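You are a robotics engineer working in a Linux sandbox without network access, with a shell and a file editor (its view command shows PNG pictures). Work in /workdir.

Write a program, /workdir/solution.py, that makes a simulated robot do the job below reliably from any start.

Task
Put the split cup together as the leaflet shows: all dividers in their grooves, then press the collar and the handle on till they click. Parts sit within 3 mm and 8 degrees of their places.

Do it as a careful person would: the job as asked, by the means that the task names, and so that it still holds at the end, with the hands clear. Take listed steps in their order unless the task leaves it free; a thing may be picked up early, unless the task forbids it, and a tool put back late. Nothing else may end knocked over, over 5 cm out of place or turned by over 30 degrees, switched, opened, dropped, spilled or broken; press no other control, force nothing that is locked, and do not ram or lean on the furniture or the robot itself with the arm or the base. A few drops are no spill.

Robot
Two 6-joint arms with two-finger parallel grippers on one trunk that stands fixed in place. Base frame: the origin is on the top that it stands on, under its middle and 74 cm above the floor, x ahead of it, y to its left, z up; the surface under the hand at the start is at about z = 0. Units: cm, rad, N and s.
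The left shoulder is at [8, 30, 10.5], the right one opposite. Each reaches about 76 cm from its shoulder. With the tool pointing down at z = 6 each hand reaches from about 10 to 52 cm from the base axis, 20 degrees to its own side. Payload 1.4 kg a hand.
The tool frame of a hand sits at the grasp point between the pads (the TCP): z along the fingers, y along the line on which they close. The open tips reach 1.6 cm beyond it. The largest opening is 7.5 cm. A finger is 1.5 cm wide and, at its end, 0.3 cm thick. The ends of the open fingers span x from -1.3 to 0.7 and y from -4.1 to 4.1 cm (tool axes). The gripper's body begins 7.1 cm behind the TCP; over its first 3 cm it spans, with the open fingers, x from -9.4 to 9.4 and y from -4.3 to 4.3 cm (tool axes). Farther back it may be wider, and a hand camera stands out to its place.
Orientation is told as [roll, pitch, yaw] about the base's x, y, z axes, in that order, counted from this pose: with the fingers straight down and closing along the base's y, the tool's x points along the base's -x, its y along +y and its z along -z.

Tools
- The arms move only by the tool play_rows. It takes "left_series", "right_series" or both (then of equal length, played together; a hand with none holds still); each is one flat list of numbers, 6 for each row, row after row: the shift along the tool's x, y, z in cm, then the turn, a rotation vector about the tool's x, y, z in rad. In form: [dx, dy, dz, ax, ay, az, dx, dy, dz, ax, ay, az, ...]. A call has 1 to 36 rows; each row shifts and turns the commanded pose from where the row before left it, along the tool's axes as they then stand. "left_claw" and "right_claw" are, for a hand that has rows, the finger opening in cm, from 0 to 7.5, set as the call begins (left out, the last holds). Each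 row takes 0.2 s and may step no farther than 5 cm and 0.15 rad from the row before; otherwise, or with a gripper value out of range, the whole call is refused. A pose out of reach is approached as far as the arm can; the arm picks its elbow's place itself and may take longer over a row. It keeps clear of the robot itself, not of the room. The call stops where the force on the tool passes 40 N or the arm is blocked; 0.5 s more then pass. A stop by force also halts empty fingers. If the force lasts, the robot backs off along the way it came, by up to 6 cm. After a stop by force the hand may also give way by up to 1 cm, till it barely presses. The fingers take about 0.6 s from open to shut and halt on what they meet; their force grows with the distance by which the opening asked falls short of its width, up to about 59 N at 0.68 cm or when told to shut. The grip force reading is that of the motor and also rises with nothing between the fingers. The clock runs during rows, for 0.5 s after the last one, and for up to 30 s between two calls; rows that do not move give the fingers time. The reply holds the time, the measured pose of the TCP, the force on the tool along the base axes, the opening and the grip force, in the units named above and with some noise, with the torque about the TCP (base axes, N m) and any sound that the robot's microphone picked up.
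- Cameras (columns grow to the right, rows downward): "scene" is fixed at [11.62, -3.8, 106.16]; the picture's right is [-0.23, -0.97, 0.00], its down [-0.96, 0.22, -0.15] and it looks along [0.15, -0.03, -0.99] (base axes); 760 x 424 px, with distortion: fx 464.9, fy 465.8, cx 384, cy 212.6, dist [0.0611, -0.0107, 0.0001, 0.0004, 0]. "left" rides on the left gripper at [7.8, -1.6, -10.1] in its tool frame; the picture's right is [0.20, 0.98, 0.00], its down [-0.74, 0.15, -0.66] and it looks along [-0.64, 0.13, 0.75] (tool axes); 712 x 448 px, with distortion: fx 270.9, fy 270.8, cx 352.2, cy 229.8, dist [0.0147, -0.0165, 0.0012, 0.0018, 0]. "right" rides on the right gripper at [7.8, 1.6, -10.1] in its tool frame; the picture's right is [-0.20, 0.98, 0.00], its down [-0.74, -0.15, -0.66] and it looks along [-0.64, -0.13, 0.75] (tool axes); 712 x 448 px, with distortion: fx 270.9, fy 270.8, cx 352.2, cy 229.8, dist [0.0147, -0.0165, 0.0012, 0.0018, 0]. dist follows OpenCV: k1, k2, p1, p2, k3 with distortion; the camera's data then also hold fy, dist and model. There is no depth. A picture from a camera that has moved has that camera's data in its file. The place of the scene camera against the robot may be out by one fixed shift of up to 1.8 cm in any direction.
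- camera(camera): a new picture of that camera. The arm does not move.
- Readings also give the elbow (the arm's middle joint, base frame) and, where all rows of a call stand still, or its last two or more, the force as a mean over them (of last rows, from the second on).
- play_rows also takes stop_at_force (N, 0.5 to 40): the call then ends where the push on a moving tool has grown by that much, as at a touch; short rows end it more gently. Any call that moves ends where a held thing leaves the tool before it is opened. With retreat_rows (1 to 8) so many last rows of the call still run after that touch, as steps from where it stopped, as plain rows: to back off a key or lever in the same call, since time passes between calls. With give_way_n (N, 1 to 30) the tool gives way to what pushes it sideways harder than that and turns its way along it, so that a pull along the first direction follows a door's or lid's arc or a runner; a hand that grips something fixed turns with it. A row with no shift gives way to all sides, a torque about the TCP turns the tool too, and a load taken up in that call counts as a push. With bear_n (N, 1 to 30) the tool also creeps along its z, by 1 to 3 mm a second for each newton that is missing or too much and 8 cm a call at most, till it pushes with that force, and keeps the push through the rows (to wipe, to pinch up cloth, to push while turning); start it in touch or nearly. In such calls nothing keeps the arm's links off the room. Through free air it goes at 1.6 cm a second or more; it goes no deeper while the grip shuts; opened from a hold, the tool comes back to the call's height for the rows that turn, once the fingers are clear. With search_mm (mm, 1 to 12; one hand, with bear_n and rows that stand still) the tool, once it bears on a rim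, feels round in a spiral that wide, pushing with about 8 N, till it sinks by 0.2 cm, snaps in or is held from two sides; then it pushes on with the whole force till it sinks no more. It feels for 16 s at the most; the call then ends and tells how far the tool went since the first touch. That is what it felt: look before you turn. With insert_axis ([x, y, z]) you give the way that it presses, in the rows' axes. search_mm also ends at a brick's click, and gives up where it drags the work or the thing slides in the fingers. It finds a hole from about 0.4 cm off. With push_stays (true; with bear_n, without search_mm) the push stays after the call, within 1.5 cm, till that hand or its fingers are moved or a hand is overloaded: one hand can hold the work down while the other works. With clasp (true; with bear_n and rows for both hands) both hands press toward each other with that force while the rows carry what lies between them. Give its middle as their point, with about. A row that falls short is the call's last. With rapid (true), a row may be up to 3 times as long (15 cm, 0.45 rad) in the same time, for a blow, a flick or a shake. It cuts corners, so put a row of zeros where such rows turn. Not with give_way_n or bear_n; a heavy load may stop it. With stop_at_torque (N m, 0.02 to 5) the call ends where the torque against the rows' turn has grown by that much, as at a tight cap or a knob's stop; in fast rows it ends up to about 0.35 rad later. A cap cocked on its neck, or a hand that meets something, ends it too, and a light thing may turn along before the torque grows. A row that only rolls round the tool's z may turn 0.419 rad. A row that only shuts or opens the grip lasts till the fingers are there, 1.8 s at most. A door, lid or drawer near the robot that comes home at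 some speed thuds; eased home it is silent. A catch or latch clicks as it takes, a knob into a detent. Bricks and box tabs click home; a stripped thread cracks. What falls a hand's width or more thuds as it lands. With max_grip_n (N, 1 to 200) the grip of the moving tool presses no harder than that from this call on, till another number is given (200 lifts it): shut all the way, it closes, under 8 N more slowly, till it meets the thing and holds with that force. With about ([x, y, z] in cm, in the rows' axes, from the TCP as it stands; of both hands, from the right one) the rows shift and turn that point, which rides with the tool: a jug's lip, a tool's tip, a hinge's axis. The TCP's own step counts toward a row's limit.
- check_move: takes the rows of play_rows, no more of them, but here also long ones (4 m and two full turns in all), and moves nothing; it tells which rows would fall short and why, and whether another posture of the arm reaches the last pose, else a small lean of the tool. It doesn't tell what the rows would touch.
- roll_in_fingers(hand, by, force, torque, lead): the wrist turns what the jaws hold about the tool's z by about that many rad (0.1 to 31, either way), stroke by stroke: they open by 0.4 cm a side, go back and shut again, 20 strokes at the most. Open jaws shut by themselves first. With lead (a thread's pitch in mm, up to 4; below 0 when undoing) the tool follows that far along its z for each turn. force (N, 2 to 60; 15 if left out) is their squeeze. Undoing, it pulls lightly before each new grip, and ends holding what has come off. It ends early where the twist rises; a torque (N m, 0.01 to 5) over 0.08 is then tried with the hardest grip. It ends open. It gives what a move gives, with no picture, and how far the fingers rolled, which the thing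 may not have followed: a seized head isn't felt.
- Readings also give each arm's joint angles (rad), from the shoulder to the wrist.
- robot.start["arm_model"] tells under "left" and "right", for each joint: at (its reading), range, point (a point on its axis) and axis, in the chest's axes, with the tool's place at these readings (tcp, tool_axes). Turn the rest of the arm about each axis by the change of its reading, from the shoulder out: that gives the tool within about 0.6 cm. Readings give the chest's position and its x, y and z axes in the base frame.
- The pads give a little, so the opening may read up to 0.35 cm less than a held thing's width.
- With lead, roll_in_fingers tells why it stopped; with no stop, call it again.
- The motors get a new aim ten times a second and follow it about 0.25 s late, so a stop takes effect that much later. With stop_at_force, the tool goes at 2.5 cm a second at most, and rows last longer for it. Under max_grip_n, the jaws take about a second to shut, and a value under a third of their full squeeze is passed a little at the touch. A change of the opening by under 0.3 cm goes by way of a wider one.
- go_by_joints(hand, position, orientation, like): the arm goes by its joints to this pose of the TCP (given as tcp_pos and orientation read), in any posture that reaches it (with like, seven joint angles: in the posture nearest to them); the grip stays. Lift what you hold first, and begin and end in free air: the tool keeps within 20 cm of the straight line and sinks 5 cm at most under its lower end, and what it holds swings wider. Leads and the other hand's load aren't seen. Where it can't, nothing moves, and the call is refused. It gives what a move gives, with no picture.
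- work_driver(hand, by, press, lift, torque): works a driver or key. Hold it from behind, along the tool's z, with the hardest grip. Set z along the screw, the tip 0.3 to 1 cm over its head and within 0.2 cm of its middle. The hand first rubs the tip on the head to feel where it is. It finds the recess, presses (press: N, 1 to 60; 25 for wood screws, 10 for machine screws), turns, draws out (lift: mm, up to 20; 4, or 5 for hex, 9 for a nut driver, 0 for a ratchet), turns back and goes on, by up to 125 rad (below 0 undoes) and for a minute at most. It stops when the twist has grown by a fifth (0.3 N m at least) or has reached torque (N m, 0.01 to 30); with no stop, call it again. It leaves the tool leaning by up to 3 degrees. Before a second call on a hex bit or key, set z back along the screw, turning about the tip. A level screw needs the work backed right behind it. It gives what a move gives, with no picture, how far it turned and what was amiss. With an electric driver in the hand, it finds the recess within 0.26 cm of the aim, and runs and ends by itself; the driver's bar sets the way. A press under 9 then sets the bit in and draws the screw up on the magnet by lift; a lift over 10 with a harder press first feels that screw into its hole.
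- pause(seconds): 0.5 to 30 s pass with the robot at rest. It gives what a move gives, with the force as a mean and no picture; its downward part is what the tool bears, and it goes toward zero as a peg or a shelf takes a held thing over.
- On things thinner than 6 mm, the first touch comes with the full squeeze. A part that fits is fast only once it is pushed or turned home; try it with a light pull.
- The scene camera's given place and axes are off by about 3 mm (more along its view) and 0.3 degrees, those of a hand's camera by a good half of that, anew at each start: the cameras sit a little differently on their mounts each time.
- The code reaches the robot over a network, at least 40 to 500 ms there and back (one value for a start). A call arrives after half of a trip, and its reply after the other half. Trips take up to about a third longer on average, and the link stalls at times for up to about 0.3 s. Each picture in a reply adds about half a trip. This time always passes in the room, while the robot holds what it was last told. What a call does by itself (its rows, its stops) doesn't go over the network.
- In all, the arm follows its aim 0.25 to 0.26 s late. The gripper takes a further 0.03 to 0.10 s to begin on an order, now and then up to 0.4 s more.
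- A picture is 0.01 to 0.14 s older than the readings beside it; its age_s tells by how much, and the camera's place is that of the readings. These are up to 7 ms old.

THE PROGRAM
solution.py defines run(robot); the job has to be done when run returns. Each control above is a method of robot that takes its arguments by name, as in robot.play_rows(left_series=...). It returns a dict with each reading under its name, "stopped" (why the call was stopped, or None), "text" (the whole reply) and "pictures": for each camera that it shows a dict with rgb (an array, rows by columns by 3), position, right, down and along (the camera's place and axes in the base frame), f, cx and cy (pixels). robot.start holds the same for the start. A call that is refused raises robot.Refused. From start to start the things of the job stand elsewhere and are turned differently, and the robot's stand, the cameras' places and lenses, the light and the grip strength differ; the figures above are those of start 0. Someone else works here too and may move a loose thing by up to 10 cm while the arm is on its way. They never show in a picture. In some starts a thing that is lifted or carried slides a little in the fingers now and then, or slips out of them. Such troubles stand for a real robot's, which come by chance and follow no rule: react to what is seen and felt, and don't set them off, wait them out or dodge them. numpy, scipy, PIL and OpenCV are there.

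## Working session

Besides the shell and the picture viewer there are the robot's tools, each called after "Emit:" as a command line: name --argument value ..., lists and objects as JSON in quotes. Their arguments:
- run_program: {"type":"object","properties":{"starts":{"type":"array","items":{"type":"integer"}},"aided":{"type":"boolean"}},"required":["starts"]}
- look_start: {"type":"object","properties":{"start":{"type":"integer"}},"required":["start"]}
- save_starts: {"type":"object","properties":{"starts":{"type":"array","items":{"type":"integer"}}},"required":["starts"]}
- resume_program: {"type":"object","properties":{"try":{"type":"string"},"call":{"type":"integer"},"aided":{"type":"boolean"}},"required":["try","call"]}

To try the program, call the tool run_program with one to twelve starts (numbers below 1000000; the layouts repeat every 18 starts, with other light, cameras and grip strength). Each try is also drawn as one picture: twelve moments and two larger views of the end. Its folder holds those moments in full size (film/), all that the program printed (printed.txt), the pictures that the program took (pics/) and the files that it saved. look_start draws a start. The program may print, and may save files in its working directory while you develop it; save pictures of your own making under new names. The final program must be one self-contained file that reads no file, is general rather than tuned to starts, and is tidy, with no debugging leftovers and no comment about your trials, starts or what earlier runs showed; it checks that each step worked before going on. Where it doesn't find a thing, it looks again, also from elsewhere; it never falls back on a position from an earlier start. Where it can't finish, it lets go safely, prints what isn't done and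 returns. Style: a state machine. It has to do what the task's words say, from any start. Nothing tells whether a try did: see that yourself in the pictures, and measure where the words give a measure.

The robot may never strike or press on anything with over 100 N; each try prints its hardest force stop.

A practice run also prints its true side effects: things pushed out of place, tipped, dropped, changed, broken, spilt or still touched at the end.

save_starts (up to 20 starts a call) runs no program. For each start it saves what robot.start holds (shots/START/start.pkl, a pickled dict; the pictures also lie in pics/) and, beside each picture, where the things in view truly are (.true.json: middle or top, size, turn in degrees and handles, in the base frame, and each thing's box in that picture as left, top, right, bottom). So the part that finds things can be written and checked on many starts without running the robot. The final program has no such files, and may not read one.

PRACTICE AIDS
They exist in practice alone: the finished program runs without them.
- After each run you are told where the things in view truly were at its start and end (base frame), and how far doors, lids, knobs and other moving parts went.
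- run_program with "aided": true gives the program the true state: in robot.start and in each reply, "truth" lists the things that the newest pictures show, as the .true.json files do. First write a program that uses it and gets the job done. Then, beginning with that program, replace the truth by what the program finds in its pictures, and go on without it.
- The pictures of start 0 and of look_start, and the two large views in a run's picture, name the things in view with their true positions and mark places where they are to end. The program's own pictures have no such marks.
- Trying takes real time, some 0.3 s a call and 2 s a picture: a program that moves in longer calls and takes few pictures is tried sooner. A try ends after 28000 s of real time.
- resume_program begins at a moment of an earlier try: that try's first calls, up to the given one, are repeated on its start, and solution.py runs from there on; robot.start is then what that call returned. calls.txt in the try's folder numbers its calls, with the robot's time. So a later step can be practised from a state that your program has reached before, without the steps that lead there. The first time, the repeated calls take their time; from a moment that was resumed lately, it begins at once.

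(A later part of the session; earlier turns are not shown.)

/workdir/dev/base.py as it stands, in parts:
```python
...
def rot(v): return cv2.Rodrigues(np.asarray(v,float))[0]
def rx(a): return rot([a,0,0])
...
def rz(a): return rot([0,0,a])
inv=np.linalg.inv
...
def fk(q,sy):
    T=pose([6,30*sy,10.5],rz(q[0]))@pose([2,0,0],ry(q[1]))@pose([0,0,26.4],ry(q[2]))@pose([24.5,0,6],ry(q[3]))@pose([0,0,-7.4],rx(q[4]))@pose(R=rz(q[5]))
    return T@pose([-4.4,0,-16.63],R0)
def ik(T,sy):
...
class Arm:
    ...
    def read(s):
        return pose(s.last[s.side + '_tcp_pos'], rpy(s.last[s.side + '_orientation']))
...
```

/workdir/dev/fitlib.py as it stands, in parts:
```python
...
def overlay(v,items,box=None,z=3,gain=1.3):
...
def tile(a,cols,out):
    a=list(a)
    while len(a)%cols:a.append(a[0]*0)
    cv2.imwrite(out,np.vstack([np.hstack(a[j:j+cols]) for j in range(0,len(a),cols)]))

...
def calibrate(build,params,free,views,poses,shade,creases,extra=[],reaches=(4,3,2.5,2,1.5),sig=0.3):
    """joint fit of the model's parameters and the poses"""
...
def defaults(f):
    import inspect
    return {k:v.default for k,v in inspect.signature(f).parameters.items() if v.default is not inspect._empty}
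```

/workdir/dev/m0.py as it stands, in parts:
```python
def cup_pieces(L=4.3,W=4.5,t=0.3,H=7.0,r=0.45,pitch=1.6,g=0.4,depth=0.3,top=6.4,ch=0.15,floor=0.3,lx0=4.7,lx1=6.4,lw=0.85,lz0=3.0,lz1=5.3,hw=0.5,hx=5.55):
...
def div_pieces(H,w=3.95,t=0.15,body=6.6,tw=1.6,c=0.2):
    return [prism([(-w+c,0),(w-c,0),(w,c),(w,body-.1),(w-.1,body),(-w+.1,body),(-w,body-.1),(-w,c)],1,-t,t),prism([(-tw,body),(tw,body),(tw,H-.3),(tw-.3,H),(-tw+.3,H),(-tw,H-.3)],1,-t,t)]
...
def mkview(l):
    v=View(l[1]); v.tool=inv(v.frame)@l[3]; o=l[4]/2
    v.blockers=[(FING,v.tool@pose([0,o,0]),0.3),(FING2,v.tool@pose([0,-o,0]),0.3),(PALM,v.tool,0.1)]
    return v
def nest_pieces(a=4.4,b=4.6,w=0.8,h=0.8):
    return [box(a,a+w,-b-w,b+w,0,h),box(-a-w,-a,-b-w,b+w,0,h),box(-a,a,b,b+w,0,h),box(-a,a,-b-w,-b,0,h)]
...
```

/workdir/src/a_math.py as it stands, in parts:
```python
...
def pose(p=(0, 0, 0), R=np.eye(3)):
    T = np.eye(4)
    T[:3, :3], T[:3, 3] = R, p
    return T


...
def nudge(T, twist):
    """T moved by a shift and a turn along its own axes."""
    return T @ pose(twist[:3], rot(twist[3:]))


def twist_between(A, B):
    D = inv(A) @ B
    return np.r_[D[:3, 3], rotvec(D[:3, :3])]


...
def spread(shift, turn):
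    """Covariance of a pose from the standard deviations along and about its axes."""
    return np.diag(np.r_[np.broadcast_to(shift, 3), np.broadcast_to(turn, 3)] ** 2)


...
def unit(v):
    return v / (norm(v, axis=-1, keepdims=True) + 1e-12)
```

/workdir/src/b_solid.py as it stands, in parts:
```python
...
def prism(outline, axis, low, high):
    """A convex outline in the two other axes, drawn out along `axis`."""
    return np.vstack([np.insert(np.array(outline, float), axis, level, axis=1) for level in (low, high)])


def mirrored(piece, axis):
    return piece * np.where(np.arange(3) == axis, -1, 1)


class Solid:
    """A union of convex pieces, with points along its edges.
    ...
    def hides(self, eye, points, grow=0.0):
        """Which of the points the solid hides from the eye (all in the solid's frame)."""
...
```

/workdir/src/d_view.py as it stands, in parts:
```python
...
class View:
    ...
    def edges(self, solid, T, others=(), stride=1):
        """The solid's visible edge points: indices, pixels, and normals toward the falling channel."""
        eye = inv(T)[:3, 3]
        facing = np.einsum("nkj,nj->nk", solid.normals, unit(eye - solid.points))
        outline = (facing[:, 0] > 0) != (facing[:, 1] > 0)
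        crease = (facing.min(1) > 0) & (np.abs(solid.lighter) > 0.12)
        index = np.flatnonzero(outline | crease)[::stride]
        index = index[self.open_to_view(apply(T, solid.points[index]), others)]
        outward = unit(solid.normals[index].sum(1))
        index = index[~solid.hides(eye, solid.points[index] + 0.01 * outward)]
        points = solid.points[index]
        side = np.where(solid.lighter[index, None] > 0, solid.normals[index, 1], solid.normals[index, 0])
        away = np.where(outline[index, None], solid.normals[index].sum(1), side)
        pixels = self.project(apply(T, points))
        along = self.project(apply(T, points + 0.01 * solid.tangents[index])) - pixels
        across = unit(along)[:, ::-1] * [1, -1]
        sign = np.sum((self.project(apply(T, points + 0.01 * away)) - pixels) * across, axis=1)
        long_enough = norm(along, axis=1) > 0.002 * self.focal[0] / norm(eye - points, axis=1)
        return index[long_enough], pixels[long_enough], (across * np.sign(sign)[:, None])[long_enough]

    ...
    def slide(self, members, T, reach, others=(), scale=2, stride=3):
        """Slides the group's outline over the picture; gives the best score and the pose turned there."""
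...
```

View /tmp/a.png

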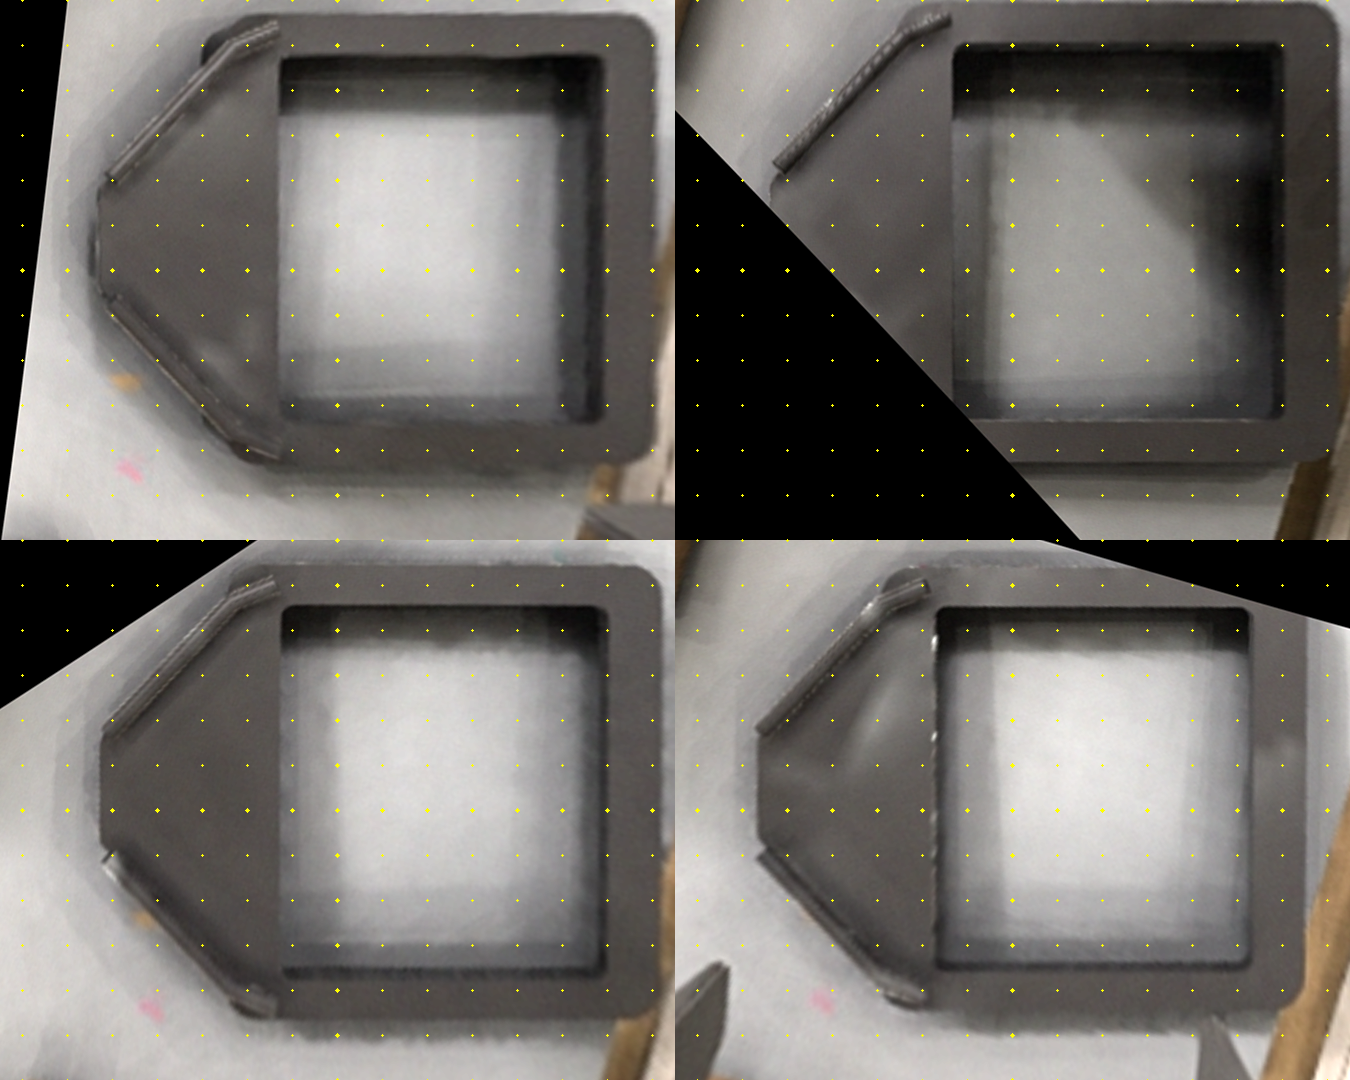

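View /tmp/b.png

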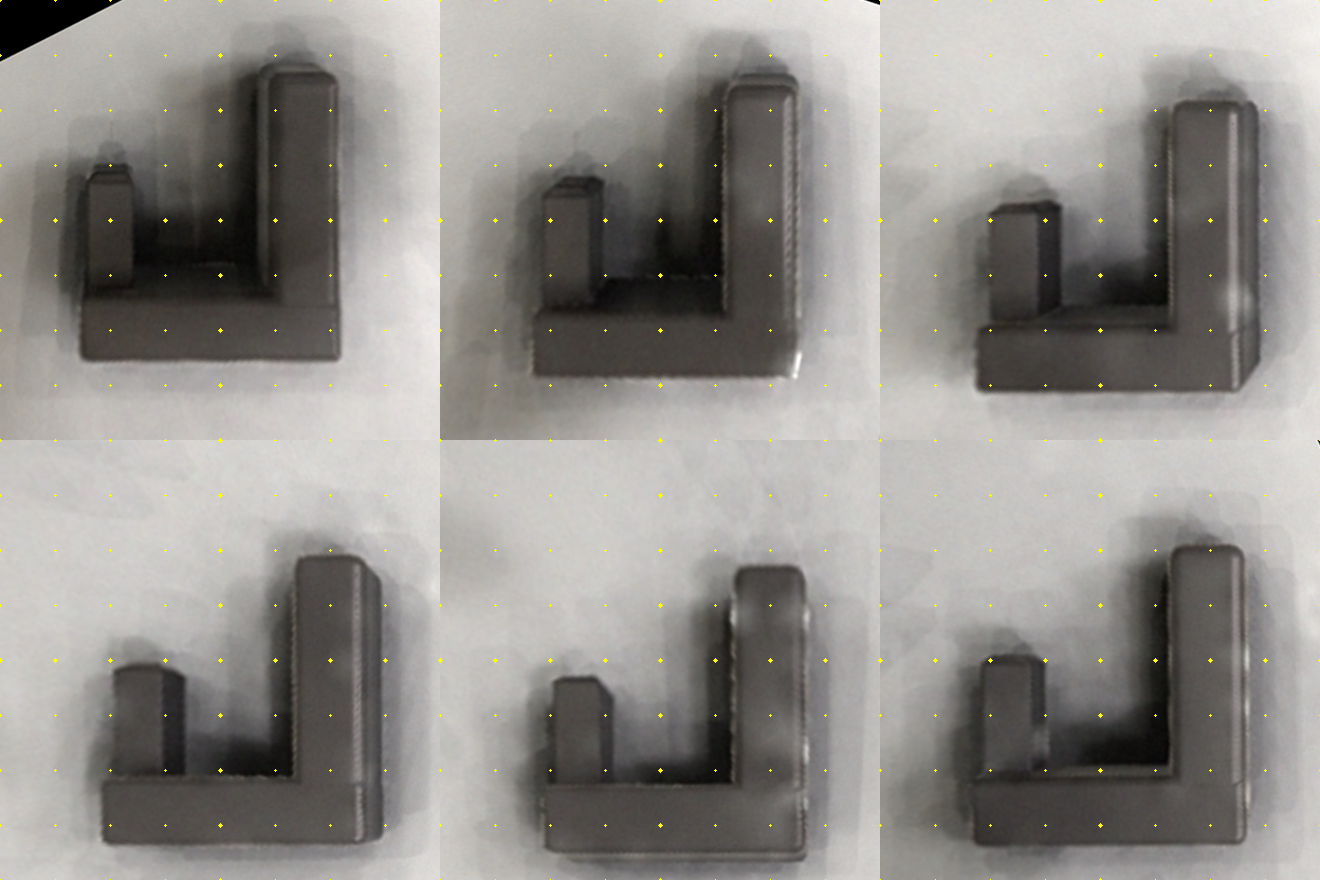

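```bash
cd /workdir/dev; cat >> m0.py <<'EOF'
def collar_pieces(a=4.65,b=4.85,r=0.6,hs=1.0,h=1.4,xi=3.6,xs=3.4,yi=4.0,tip=7.35,tw=1.3,sp=4.3,lip=0.3,top=1.8,hp=1.1,t=0.3,lx=4.3,ly=4.4):
    k=0.293*r
    end=prism([(a-t,-b+t),(a-k,-b+k),(a,-b+r),(a,b-r),(a-k,b-k),(a-t,b-t)],2,0,h)
    side=prism([(-a+t,b-t),(-a+k,b-k),(-a+r,b),(a-r,b),(a-k,b-k),(a-t,b-t)],2,0,h)
    P=[end,mirrored(end,0),side,mirrored(side,1)]
    fl=box(-a+t,a-t,yi,b-t,hs,h)
    P+=[fl,mirrored(fl,1),box(xi,a-t,-yi,yi,hs,h),box(-a+t,-xs,-yi,yi,hs,h)]
    P+=[prism([(-a+.1,sp),(-tip,tw),(-tip,-tw),(-a+.1,-sp)],2,hp,h)]
    l1=prism([(-tip,tw),(-lx,ly),(-lx+lip*.7,ly-lip*.7),(-tip+lip*.7,tw-lip*.7)],2,h,top)
    l2=prism([(-lx,ly),(-xs,b-.1),(-xs,b-.1-lip),(-lx+lip*.7,ly-lip*.7)],2,h,top)
    return P+[l1,l2,mirrored(l1,1),mirrored(l2,1)]
def handle_pieces(x0=0.7,x1=4.3,xb=2.95,w=0.8,h=1.2,low=4.3,p=0.45,pl=2.4,pc=0.12,c=0.12,wb=0.8):
    arm=box(-x0,x1,-w,w,0,h)
    bar=prism([(xb+c,-wb),(x1-c,-wb),(x1,-wb+c),(x1,wb-c),(x1-c,wb),(xb+c,wb),(xb,wb-c),(xb,-wb+c)],2,-low,0)
    peg=np.vstack([box(-p,p,-p,p,-pl+2*pc,0),box(-p+pc,p-pc,-p+pc,p-pc,-pl,-pl)[::2]])
    return [arm,bar,peg]
def coarse(v,mem,T0,cov,reach=25):
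    c=[]
    for a in (-.05,0,.05):
      for s in (.95,1,1.05):
        T=pose(R=rot(unit(T0[:3,3])*a))@T0; T[:3,3]*=s
        c.append(v.slide(mem,T,reach))
    return max([v.fit(mem,T0,cov,T,reaches=(6,4,4,2.5,2.5,1.5)) for sc,T in sorted(c,key=lambda x:-x[0])[:4]],key=lambda f:f.share)
EOF
cat > f3.py <<'EOF'
from fitlib import *
exec(open('m0.py').read())
log={l[0]:l for l in pickle.load(open('../runs/003_start8/log.pkl','rb'))}
cams=pickle.load(open('cams.pkl','rb'))
def go(build,W,names,fixed,show,box_,z):
    P=defaults(build); S=Solid(build(),'dark',step=.15)
    views=[mkview(log[n]) for n in names]
    poses=[coarse(v,[(S,I)],inv(cams[n])@W,spread(1,.02)).pose for n,v in zip(names,views)]
    P,poses=calibrate(build,P,[k for k in P if k not in fixed],views,poses,'dark',False,reaches=(4,3,2.5,2,1.5))
    S=Solid(build(**P),'dark');ims=[]
    for n,v,T in zip(names,views,poses):
        f=v.fit([(S,I)],T,spread(3,.2),reaches=(2.5,1.5)); e=twist_between(W,cams[n]@f.pose)
        print(n,round(f.share,2),f.count,e[:3],np.degrees(e[3:]),np.sqrt(np.diag(f.cov)))
        if n in show: ims.append(overlay(v,[([(S,I)],f.pose,())],box_,z,gain=1.9))
    return ims
tile(go(collar_pieces,pose([44.1,-14,1.8],rz(radians(17)))@pose([1.35,0,0]),['col_0','col_2','col_3','col_4','col_5','cup_c','cup_d','cup_k','cup_l','cup_i'],['b','t','hs'],['col_0','col_4','cup_d','cup_l'],(240,190),2.8),2,'/tmp/a.png')
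tile(go(handle_pieces,pose([28.1,-26.8,2.6],rz(radians(144))@rx(pi/2))@pose([-1.8,0,1.55]),[f'han_{i}' for i in range(7)]+['cup_f'],['low'],['han_0','han_2','han_3'],(140,140),3),3,'/tmp/b.png')
# dividers
P,cp=pickle.load(open('cupfits.pkl','rb'))
for nm,H,sh,places in [('tall',10.8,'teal',[(26.5,6),(33.5,18)]),('short',9.0,'pink',[(26.5,18),(33.5,6)])]:
    def build(H=H,w=3.95,t=0.15,body=6.6,tw=1.6,c=0.2): return div_pieces(H,w,t,body,tw,c)
    S=Solid(build(),sh); hold=Solid([box(-2.9,2.9,.2,1,0,1.5),box(-2.9,2.9,-1,-.2,0,1.5)])
    views=[];poses=[]
    for n in ['div_a','div_b','div_c','div_d','div_e','div_f']:
        v=mkview(log[n])
        for x,y in places:
            f=coarse(v,[(S,I),(hold,I)],inv(v.frame)@pose([x,y,1.8],rz(-pi/2)),spread(2,.06),35)
            if f.share>.6 and f.count>90: views.append(v);poses.append(f.pose)
    print(nm,len(views))
    P,poses=calibrate(build,defaults(build),['H','t','body','tw','c'],views,poses,sh,False,[(hold,I)])
    S=Solid(build(**P),sh)
    tile([overlay(v,[([(S,I),(hold,I)],T,())],(150,150),2.3,gain=1.5) for v,T in list(zip(views,poses))[:4]],4,f'/tmp/{nm}.png')
cv2.imwrite('/tmp/c.png',np.vstack([cv2.imread('/tmp/tall.png'),cv2.imread('/tmp/short.png')]))
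EOF
python3 f3.py
```

```text
4 0.538 {'a': 4.632, 'r': 0.652, 'h': 1.368, 'xi': 3.434, 'xs': 3.473, 'yi': 3.939, 'tip': 7.365, 'tw': 1.366, 'sp': 4.331, 'lip': 0.312, 'top': 1.662, 'hp': 0.79, 'lx': 4.426, 'ly': 4.388}
3 0.467 {'a': 4.612, 'r': 0.66, 'h': 1.334, 'xi': 3.382, 'xs': 3.481, 'yi': 3.914, 'tip': 7.361, 'tw': 1.372, 'sp': 4.322, 'lip': 0.303, 'top': 1.628, 'hp': 0.634, 'lx': 4.397, 'ly': 4.442}
2.5 0.428 {'a': 4.61, 'r': 0.683, 'h': 1.309, 'xi': 3.358, 'xs': 3.505, 'yi': 3.877, 'tip': 7.381, 'tw': 1.359, 'sp': 4.322, 'lip': 0.3, 'top': 1.582, 'hp': 0.568, 'lx': 4.418, 'ly': 4.464}
2 0.363 {'a': 4.577, 'r': 0.657, 'h': 1.312, 'xi': 3.329, 'xs': 3.556, 'yi': 3.868, 'tip': 7.44, 'tw': 1.33, 'sp': 4.382, 'lip': 0.294, 'top': 1.554, 'hp': 0.501, 'lx': 4.494, 'ly': 4.455}
1.5 0.283 {'a': 4.526, 'r': 0.621, 'h': 1.329, 'xi': 3.293, 'xs': 3.601, 'yi': 3.867, 'tip': 7.485, 'tw': 1.316, 'sp': 4.467, 'lip': 0.288, 'top': 1.558, 'hp': 0.497, 'lx': 4.522, 'ly': 4.464}
col_0 0.62 356 [0.906 0.41  0.302] [ 0.831 -1.487  0.568] [0.024 0.022 0.04  0.01  0.007 0.006]
col_2 0.55 209 [-0.227 -0.314  0.805] [1.506 3.555 1.067] [0.031 0.018 0.05  0.014 0.019 0.008]
col_3 0.54 196 [-0.473  0.454 -0.631] [-3.29  -2.45  -1.299] [0.036 0.034 0.084 0.027 0.026 0.011]
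col_4 0.78 322 [0.936 0.576 0.706] [ 0.006 -1.076  0.181] [0.011 0.014 0.029 0.009 0.008 0.004]
col_5 0.72 269 [ 0.682  0.23  -0.013] [ 0.856  2.03  -0.074] [0.012 0.018 0.034 0.01  0.012 0.005]
cup_c 0.61 279 [ 1.016 -1.067 -1.252] [ 0.347  2.105 -0.117] [0.082 0.019 0.075 0.009 0.006 0.006]
cup_d 0.63 407 [-0.086 -0.282  0.454] [ 0.211  0.913 -0.292] [0.049 0.013 0.047 0.006 0.004 0.004]
cup_k 0.61 410 [ 1.237  0.151 -1.687] [-1.714  2.391  0.174] [0.067 0.017 0.059 0.008 0.006 0.005]
cup_l 0.64 434 [ 1.103  0.007 -1.213] [-0.005  2.602  0.046] [0.068 0.021 0.044 0.006 0.004 0.005]
cup_i 0.71 333 [ 0.106  0.173 -0.346] [0.656 0.536 0.191] [0.066 0.048 0.079 0.006 0.006 0.005]
4 0.3 {'x0': 0.588, 'x1': 4.407, 'xb': 3.078, 'w': 0.72, 'h': 1.208, 'p': 0.472, 'pl': 2.317, 'pc': 0.131, 'c': 0.16, 'wb': 0.846}
3 0.239 {'x0': 0.556, 'x1': 4.41, 'xb': 3.107, 'w': 0.73, 'h': 1.169, 'p': 0.468, 'pl': 2.297, 'pc': 0.086, 'c': 0.136, 'wb': 0.831}
2.5 0.206 {'x0': 0.537, 'x1': 4.418, 'xb': 3.128, 'w': 0.748, 'h': 1.165, 'p': 0.463, 'pl': 2.289, 'pc': 0.074, 'c': 0.13, 'wb': 0.833}
2 0.181 {'x0': 0.528, 'x1': 4.425, 'xb': 3.133, 'w': 0.756, 'h': 1.163, 'p': 0.459, 'pl': 2.285, 'pc': 0.07, 'c': 0.129, 'wb': 0.826}
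1.5 0.157 {'x0': 0.52, 'x1': 4.425, 'xb': 3.139, 'w': 0.763, 'h': 1.156, 'p': 0.458, 'pl': 2.283, 'pc': 0.063, 'c': 0.118, 'wb': 0.81}
han_0 0.59 123 [-0.436  0.205 -0.206] [-7.29  -2.023 -4.518] [0.028 0.103 0.039 0.035 0.009 0.033]
han_1 0.86 124 [-0.219 -0.455  0.479] [ 1.551 -0.271 -1.068] [0.017 0.068 0.035 0.039 0.006 0.014]
han_2 0.86 124 [-0.219 -0.367  0.578] [ 1.752 -0.279 -1.008] [0.024 0.06  0.028 0.034 0.009 0.014]
han_3 0.84 123 [-0.172 -0.466  0.673] [ 0.652  0.09  -0.9  ] [0.028 0.077 0.031 0.03  0.008 0.015]
han_4 0.72 121 [-0.023 -0.156  0.479] [-4.871  0.331 -1.503] [0.024 0.128 0.041 0.034 0.009 0.021]
han_5 0.68 124 [-0.334 -0.184  0.753] [-4.715  0.849  5.77 ] [0.028 0.094 0.023 0.023 0.008 0.023]
han_6 0.78 79 [-0.118  0.086  0.732] [-3.723  1.626 13.174] [0.14  0.273 0.026 0.029 0.016 0.033]
cup_f 0.96 121 [-0.7   -0.443 -0.053] [ 0.155  0.124 -0.599] [0.067 0.096 0.048 0.021 0.013 0.016]
tall 10
4 0.112 {'H': 10.945, 't': 0.136, 'body': 6.476, 'tw': 1.575, 'c': 0.277}
3 0.106 {'H': 10.906, 't': 0.132, 'body': 6.458, 'tw': 1.576, 'c': 0.291}
2.5 0.103 {'H': 10.912, 't': 0.132, 'body': 6.463, 'tw': 1.577, 'c': 0.302}
2 0.104 {'H': 10.904, 't': 0.133, 'body': 6.452, 'tw': 1.577, 'c': 0.297}
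1.5 0.098 {'H': 10.912, 't': 0.133, 'body': 6.457, 'tw': 1.578, 'c': 0.307}
short 9
4 0.123 {'H': 9.132, 't': 0.128, 'body': 6.507, 'tw': 1.577, 'c': 0.234}
3 0.118 {'H': 9.105, 't': 0.123, 'body': 6.489, 'tw': 1.577, 'c': 0.249}
2.5 0.116 {'H': 9.106, 't': 0.122, 'body': 6.49, 'tw': 1.578, 'c': 0.256}
2 0.109 {'H': 9.1, 't': 0.125, 'body': 6.483, 'tw': 1.578, 'c': 0.264}
1.5 0.103 {'H': 9.1, 't': 0.128, 'body': 6.477, 'tw': 1.578, 'c': 0.266}
```

View /tmp/a.png

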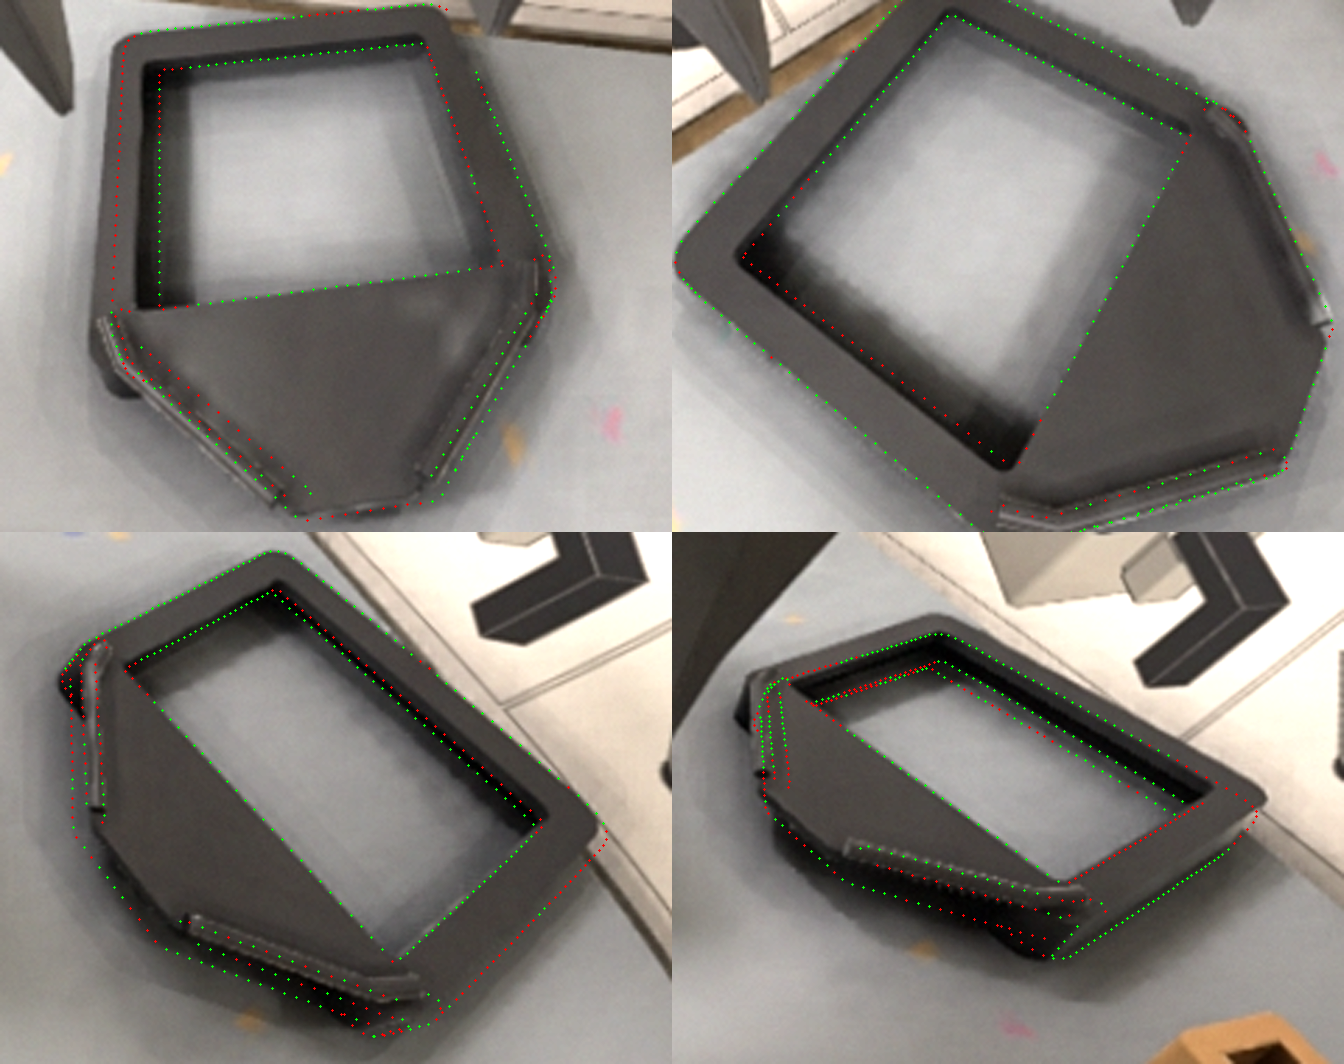

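View /tmp/c.png

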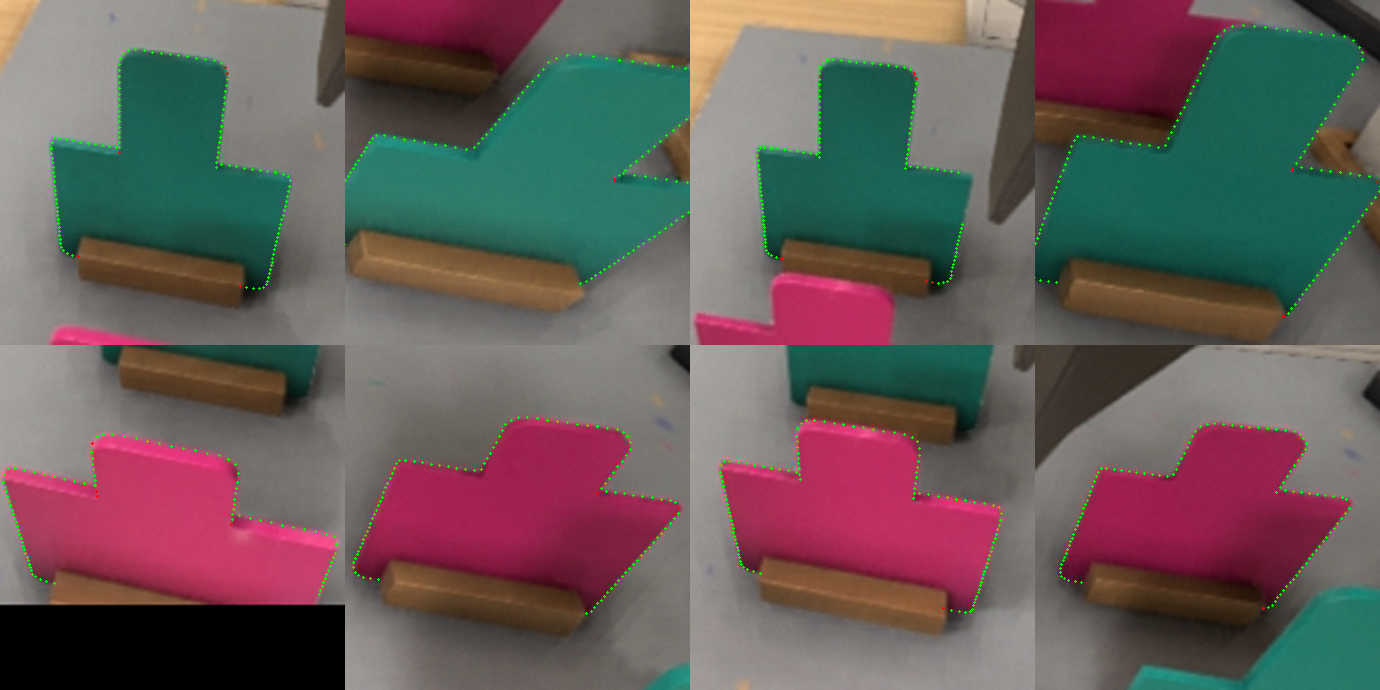

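```bash
cd /workdir/src && python3 - <<'EOF'
s=open('d_view.py').read()
s=s.replace('''        index = index[~solid.hides(eye, solid.points[index] + 0.01 * outward)]
''','''        beside = solid.points[index] + 0.01 * outward
        depth = np.where(outline[index, None] & (solid.shade != "light"), 3.0, 1.0)
        index = index[~solid.hides(eye, eye + (beside - eye) * depth)]
''')
s=s.replace('''        side = np.where(solid.lighter[index, None] > 0,''','''        side = np.where((solid.lighter[index, None] > 0) == (solid.shade == "light"),''')
open('d_view.py','w').write(s)
EOF
cd ../dev; python3 - <<'EOF'
s=open('f3.py').read()
s=s[:s.index('# dividers')]
s=s.replace("def go(build,W,names,fixed,show,box_,z):","def go(build,W,names,fixed,show,box_,z,FL):")
s=s.replace("S=Solid(build(),'dark',step=.15)","S=Solid(build(),'dark',True,step=.15); FL=(Solid([FL]),I)")
s=s.replace("[(S,I)]","[(S,I),FL]").replace("'dark',False,","'dark',True,[FL],").replace("Solid(build(**P),'dark')","Solid(build(**P),'dark',True)")
s=s.replace("(240,190),2.8)","(240,190),2.8,box(-12,12,-12,12,-1,.3))").replace("(140,140),3)","(140,140),3,box(-9,9,-2,-.6,-9,9))").replace("['b','t','hs']","['b','t','hp','top']").replace("['low']","['low','w','wb']")
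open('f3.py','w').write(s)
EOF
sed -i 's/x0=0.7,x1=4.3,xb=2.95/x0=0.55,x1=4.4,xb=3.1/; s/p=0.45,pl=2.4/p=0.45,pl=2.3/' m0.py; python3 f3.py | grep -v "^[432]"
```

```text
1.5 0.243 {'a': 4.613, 'r': 0.628, 'hs': 1.064, 'h': 1.579, 'xi': 3.473, 'xs': 3.442, 'yi': 3.963, 'tip': 7.268, 'tw': 1.362, 'sp': 4.317, 'lip': 0.248, 'lx': 4.359, 'ly': 4.41}
col_0 0.67 425 [0.617 0.738 0.32 ] [ 0.172 -0.536  0.082] [0.027 0.014 0.045 0.008 0.008 0.004]
col_2 0.71 341 [0.587 0.648 0.72 ] [-0.002  0.148  0.028] [0.015 0.01  0.022 0.007 0.007 0.004]
col_3 0.76 316 [0.259 0.528 0.338] [ 0.128 -0.183  0.038] [0.007 0.014 0.018 0.007 0.006 0.003]
col_4 0.75 370 [0.769 0.625 0.563] [ 1.445 -1.034  0.411] [0.013 0.018 0.03  0.007 0.007 0.004]
col_5 0.69 392 [0.418 0.596 0.232] [-0.181  0.43  -0.367] [0.009 0.019 0.027 0.011 0.01  0.004]
cup_c 0.69 297 [ 0.106 -0.233  0.029] [ 0.519 -0.328  0.004] [0.064 0.015 0.061 0.007 0.005 0.005]
cup_d 0.69 424 [-0.07 -0.25  0.08] [ 0.34   0.17  -0.106] [0.041 0.01  0.039 0.005 0.004 0.004]
cup_k 0.69 391 [ 0.093  0.202 -0.533] [ 1.033 -0.418  0.761] [0.061 0.019 0.054 0.007 0.005 0.006]
cup_l 0.67 337 [-0.495 -0.27  -0.201] [ 0.288  0.407 -0.244] [0.075 0.026 0.046 0.005 0.004 0.005]
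cup_i 0.74 302 [-0.036  0.188 -0.55 ] [0.667 0.078 0.31 ] [0.059 0.048 0.072 0.005 0.006 0.005]
1.5 0.199 {'x0': 0.518, 'x1': 4.466, 'xb': 3.199, 'h': 1.174, 'p': 0.463, 'pl': 2.331, 'pc': 0.101, 'c': 0.024}
han_0 0.73 137 [-0.264 -0.847  0.327] [-1.15  -0.114 -0.001] [0.025 0.093 0.035 0.026 0.012 0.033]
han_1 0.82 123 [-0.263 -0.584  0.505] [ 0.708  0.046 -0.323] [0.038 0.096 0.07  0.029 0.007 0.017]
han_2 0.9 120 [-0.276 -0.475  0.609] [ 0.033  0.257 -0.512] [0.04  0.066 0.038 0.03  0.008 0.014]
han_3 0.84 109 [-0.276 -0.659  0.662] [ 0.973  0.116 -1.049] [0.047 0.094 0.033 0.03  0.01  0.016]
han_4 0.75 109 [-0.113 -0.865  0.587] [ 2.16  -0.375  0.472] [0.039 0.136 0.053 0.03  0.009 0.022]
han_5 0.83 116 [-0.06 -0.13  0.67] [2.448 0.483 0.292] [0.023 0.075 0.023 0.037 0.006 0.018]
han_6 0.83 95 [-0.193 -0.563  0.763] [ 1.455 -0.047  0.463] [0.052 0.204 0.027 0.049 0.013 0.039]
cup_f 0.86 110 [-0.748 -0.524 -0.075] [ 1.765 -0.532 -0.899] [0.1   0.129 0.068 0.019 0.01  0.017]
```

View /tmp/a.png

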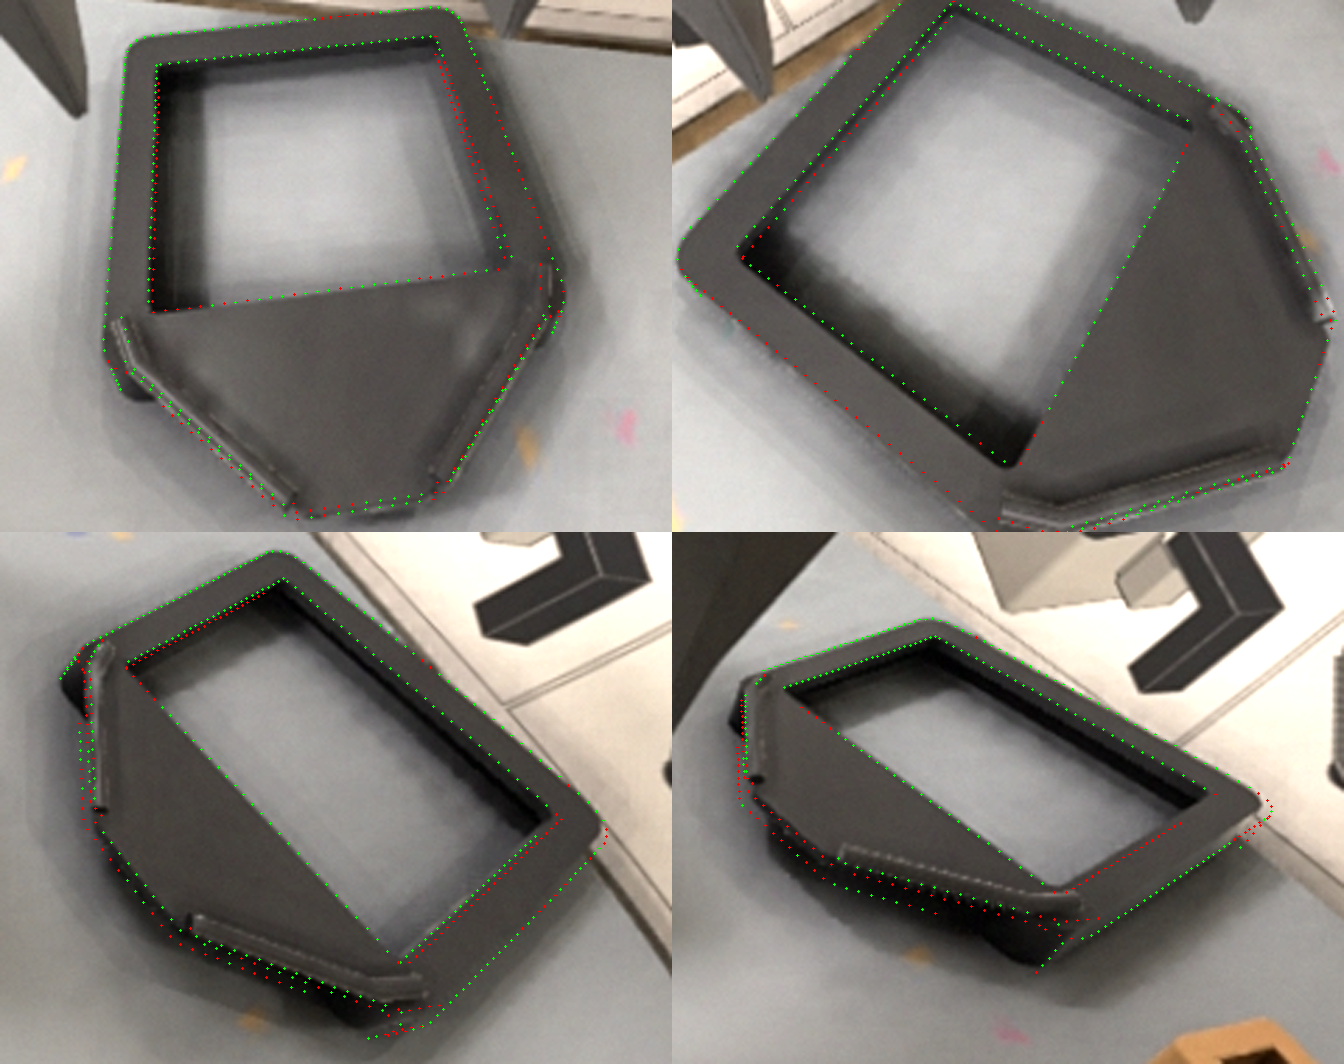

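View /tmp/b.png

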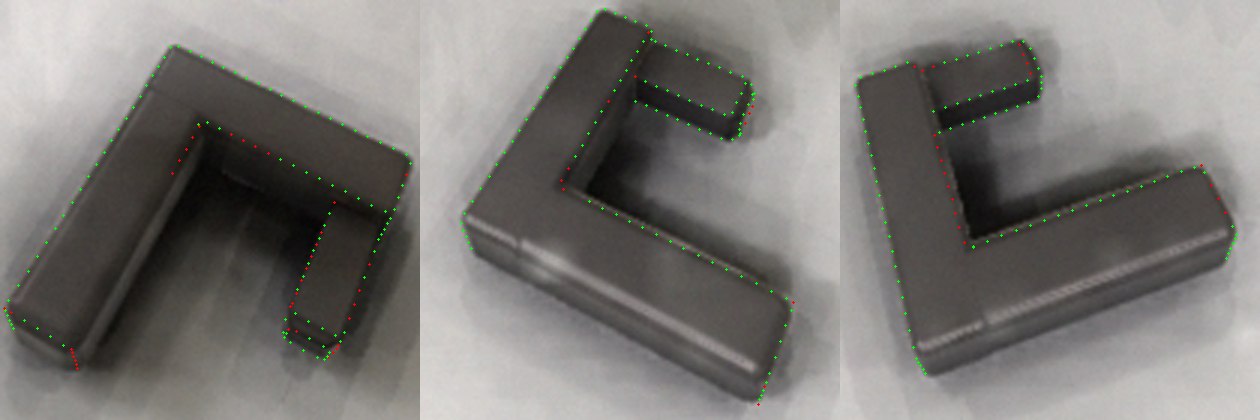

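```bash
cd /workdir/dev; cat > f4.py <<'EOF'
from base import ik,fk
from fitlib import *
exec(open('m0.py').read())
L=pickle.load(open('../runs/003_start8/log.pkl','rb'));log={l[0]:l for l in L}
P,poses=pickle.load(open('cupfits.pkl','rb'));cams=pickle.load(open('cams.pkl','rb'))
W=pose([29.5,-8,1.8],rz(-pi/2))
V={n:mkview(log[n]) for n in log}
cup=[(Solid(cup_pieces(**P),'light',True),I),(Solid(nest_pieces()),I)]
col=[(Solid(collar_pieces(a=4.62,h=1.55,xi=3.47,xs=3.44,yi=3.96,tip=7.3,hp=1.25),'dark',True),I),(Solid([box(-12,12,-12,12,-1,.3)]),I)]
Wc=pose([44.1,-14,1.8],rz(radians(17)))@pose([1.35,0,0])
M=[]
for n in poses:
    if n!='div_e': f=V[n].fit(cup,poses[n],spread(3,.2),reaches=(2,1.5)); M.append((n,W,f))
for n in ['col_0','col_2','col_3','col_4','col_5']:
    f=coarse(V[n],col,inv(cams[n])@Wc,spread(2,.1)); M.append((n,Wc,f))
order=[l[0] for l in L]
def torques(q):
    s2=q[1];s3=q[1]+q[2];s4=s3+q[3]
    T=fk(q,-1);R=rz(-q[0]);com=R@(T[:3,3]-4*T[:3,0]-14*T[:3,2]-[6,-30,0])
    x2=2;x3=2+26.4*np.sin(s2);x4=x3+24.5*np.cos(s3)+6*np.sin(s3)
    m=1.3
    t4=m*(com[0]-x4);t3=m*(com[0]-x3)+0.5*(x4-x3)+0.9*(x4-x3)/2;t2=t3+(m+1.4)*(x3-x2)+1.4*(x3-x2)/2
    t5=-m*0.8*(com[1])*np.cos(s4)
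    return np.array([0,t2,t3,t4,t5,0])*0.0981
for use in [(0,0),(1,0),(0,1),(1,1)]:
    def res(x,show=False):
        out=[x[:6]/0.05,x[6:9]/.2,x[9:12]/.004,x[12:18]/.02,x[18:24]/.01]
        for n,Wo,f in M:
            q=ik(log[n][3],-1); prev=ik(log[order[order.index(n)-1]][3],-1)
            T=fk(q+x[:6]+use[0]*x[12:18]*torques(q)+use[1]*x[18:24]*np.tanh((q-prev)/.02),-1)@nudge(inv(V[n].tool),x[6:12])@f.pose
            e=twist_between(Wo,T)
            if show: print(n,e[:3],np.degrees(e[3:]),torques(q)[1:5])
            out.append(np.linalg.cholesky(inv(f.cov+spread(.08,.003))).T@e)
        return np.concatenate(out)
    r=least_squares(res,np.zeros(24));print(use,r.cost,np.degrees(r.x[:6]),r.x[6:12],r.x[12:18],r.x[18:])
res(r.x,True)
EOF
python3 f4.py
```

```text
Traceback (most recent call last):
  File "/workdir/dev/f4.py", line 35, in <module>
    r=least_squares(res,np.zeros(24));print(use,r.cost,np.degrees(r.x[:6]),r.x[6:12],r.x[12:18],r.x[18:])
  File "/workdir/dev/f4.py", line 30, in res
    T=fk(q+x[:6]+use[0]*x[12:18]*torques(q)+use[1]*x[18:24]*np.tanh((q-prev)/.02),-1)@nudge(inv(V[n].tool),x[6:12])@f.pose
                                                                     ~^~~~~
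TypeError: unsupported operand type(s) for -: 'float' and 'NoneType'
```

```bash
cd /workdir/dev; sed -i 's/-1\]\]\[3\],-1)$/-1]][3],-1); prev=q-.1 if prev is None else prev/' f4.py; python3 f4.py
```

```text
(0, 0) 325.2993365156563 [ 1.212 -2.199  2.037 -3.151  0.443  1.057] [ 0.06  -0.067  0.132 -0.006 -0.005 -0.005] [0. 0. 0. 0. 0. 0.] [0. 0. 0. 0. 0. 0.]
(1, 0) 196.18512050956832 [ 1.404 -4.749  5.748 -3.404  0.206  0.82 ] [ 0.004 -0.039  0.259 -0.    -0.003 -0.003] [ 0.     0.004 -0.01  -0.     0.062  0.   ] [0. 0. 0. 0. 0. 0.]
(0, 1) 256.1160681221187 [ 1.301 -2.457  2.66  -3.516  0.352  0.938] [ 0.041  0.088  0.151 -0.006 -0.004 -0.004] [-0. -0.  0.  0.  0. -0.] [-0.004  0.003 -0.002  0.002 -0.002  0.   ]
(1, 1) 168.70803471641082 [ 1.437 -4.734  5.648 -3.554  0.168  0.766] [-0.002  0.052  0.284 -0.001 -0.002 -0.002] [ 0.     0.004 -0.009  0.002  0.051 -0.   ] [-0.004  0.    -0.001  0.001 -0.     0.   ]
cup_a [0.136 0.128 0.087] [-0.085  0.342 -0.092] [ 7.252  5.673  0.173 -0.001]
cup_b [ 0.487 -0.001  0.096] [-0.425 -0.073 -0.013] [8.494 5.604 0.054 0.01 ]
cup_c [0.302 0.113 0.091] [-0.107  0.372  0.158] [ 8.053  5.533 -0.035  0.027]
cup_d [0.193 0.099 0.043] [0.143 0.574 0.074] [ 7.191  5.532 -0.035  0.029]
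cup_e [ 0.238 -0.038  0.125] [-0.519 -0.423  0.104] [ 9.067  5.517 -0.042 -0.023]
cup_f [0.174 0.121 0.054] [-0.023 -0.076  0.056] [ 7.574  5.517 -0.051 -0.021]
cup_h [0.155 0.04  0.019] [-0.418 -0.107  0.056] [ 7.29   5.543 -0.024 -0.038]
cup_i [ 0.366  0.04  -0.093] [-0.181 -0.029 -0.038] [ 5.571  5.575  0.01  -0.039]
cup_k [ 0.091  0.019 -0.092] [ 0.026  0.381 -0.017] [ 5.704  5.658  0.092 -0.004]
cup_l [-0.045  0.057 -0.049] [ 0.238  0.366 -0.03 ] [ 5.519  5.556  0.074 -0.004]
pre [-0.164 -0.105 -0.04 ] [0.346 0.1   0.463] [ 4.515  5.841  0.325 -0.146]
col_0 [ 0.337  0.308 -0.177] [-0.066 -0.112 -0.266] [10.989  5.581  0.057 -0.002]
col_2 [0.215 0.23  0.141] [-0.438  1.382 -0.411] [12.016  5.49  -0.039  0.026]
col_3 [ 0.082  0.189 -0.016] [ 0.2    0.782 -0.202] [10.554  5.543 -0.017  0.041]
col_4 [ 0.314  0.461 -0.01 ] [1.259 0.229 0.381] [11.685  5.466 -0.029 -0.029]
col_5 [ 0.198  0.324 -0.081] [ 0.174  0.471 -0.137] [ 9.755  5.564 -0.002 -0.041]
```

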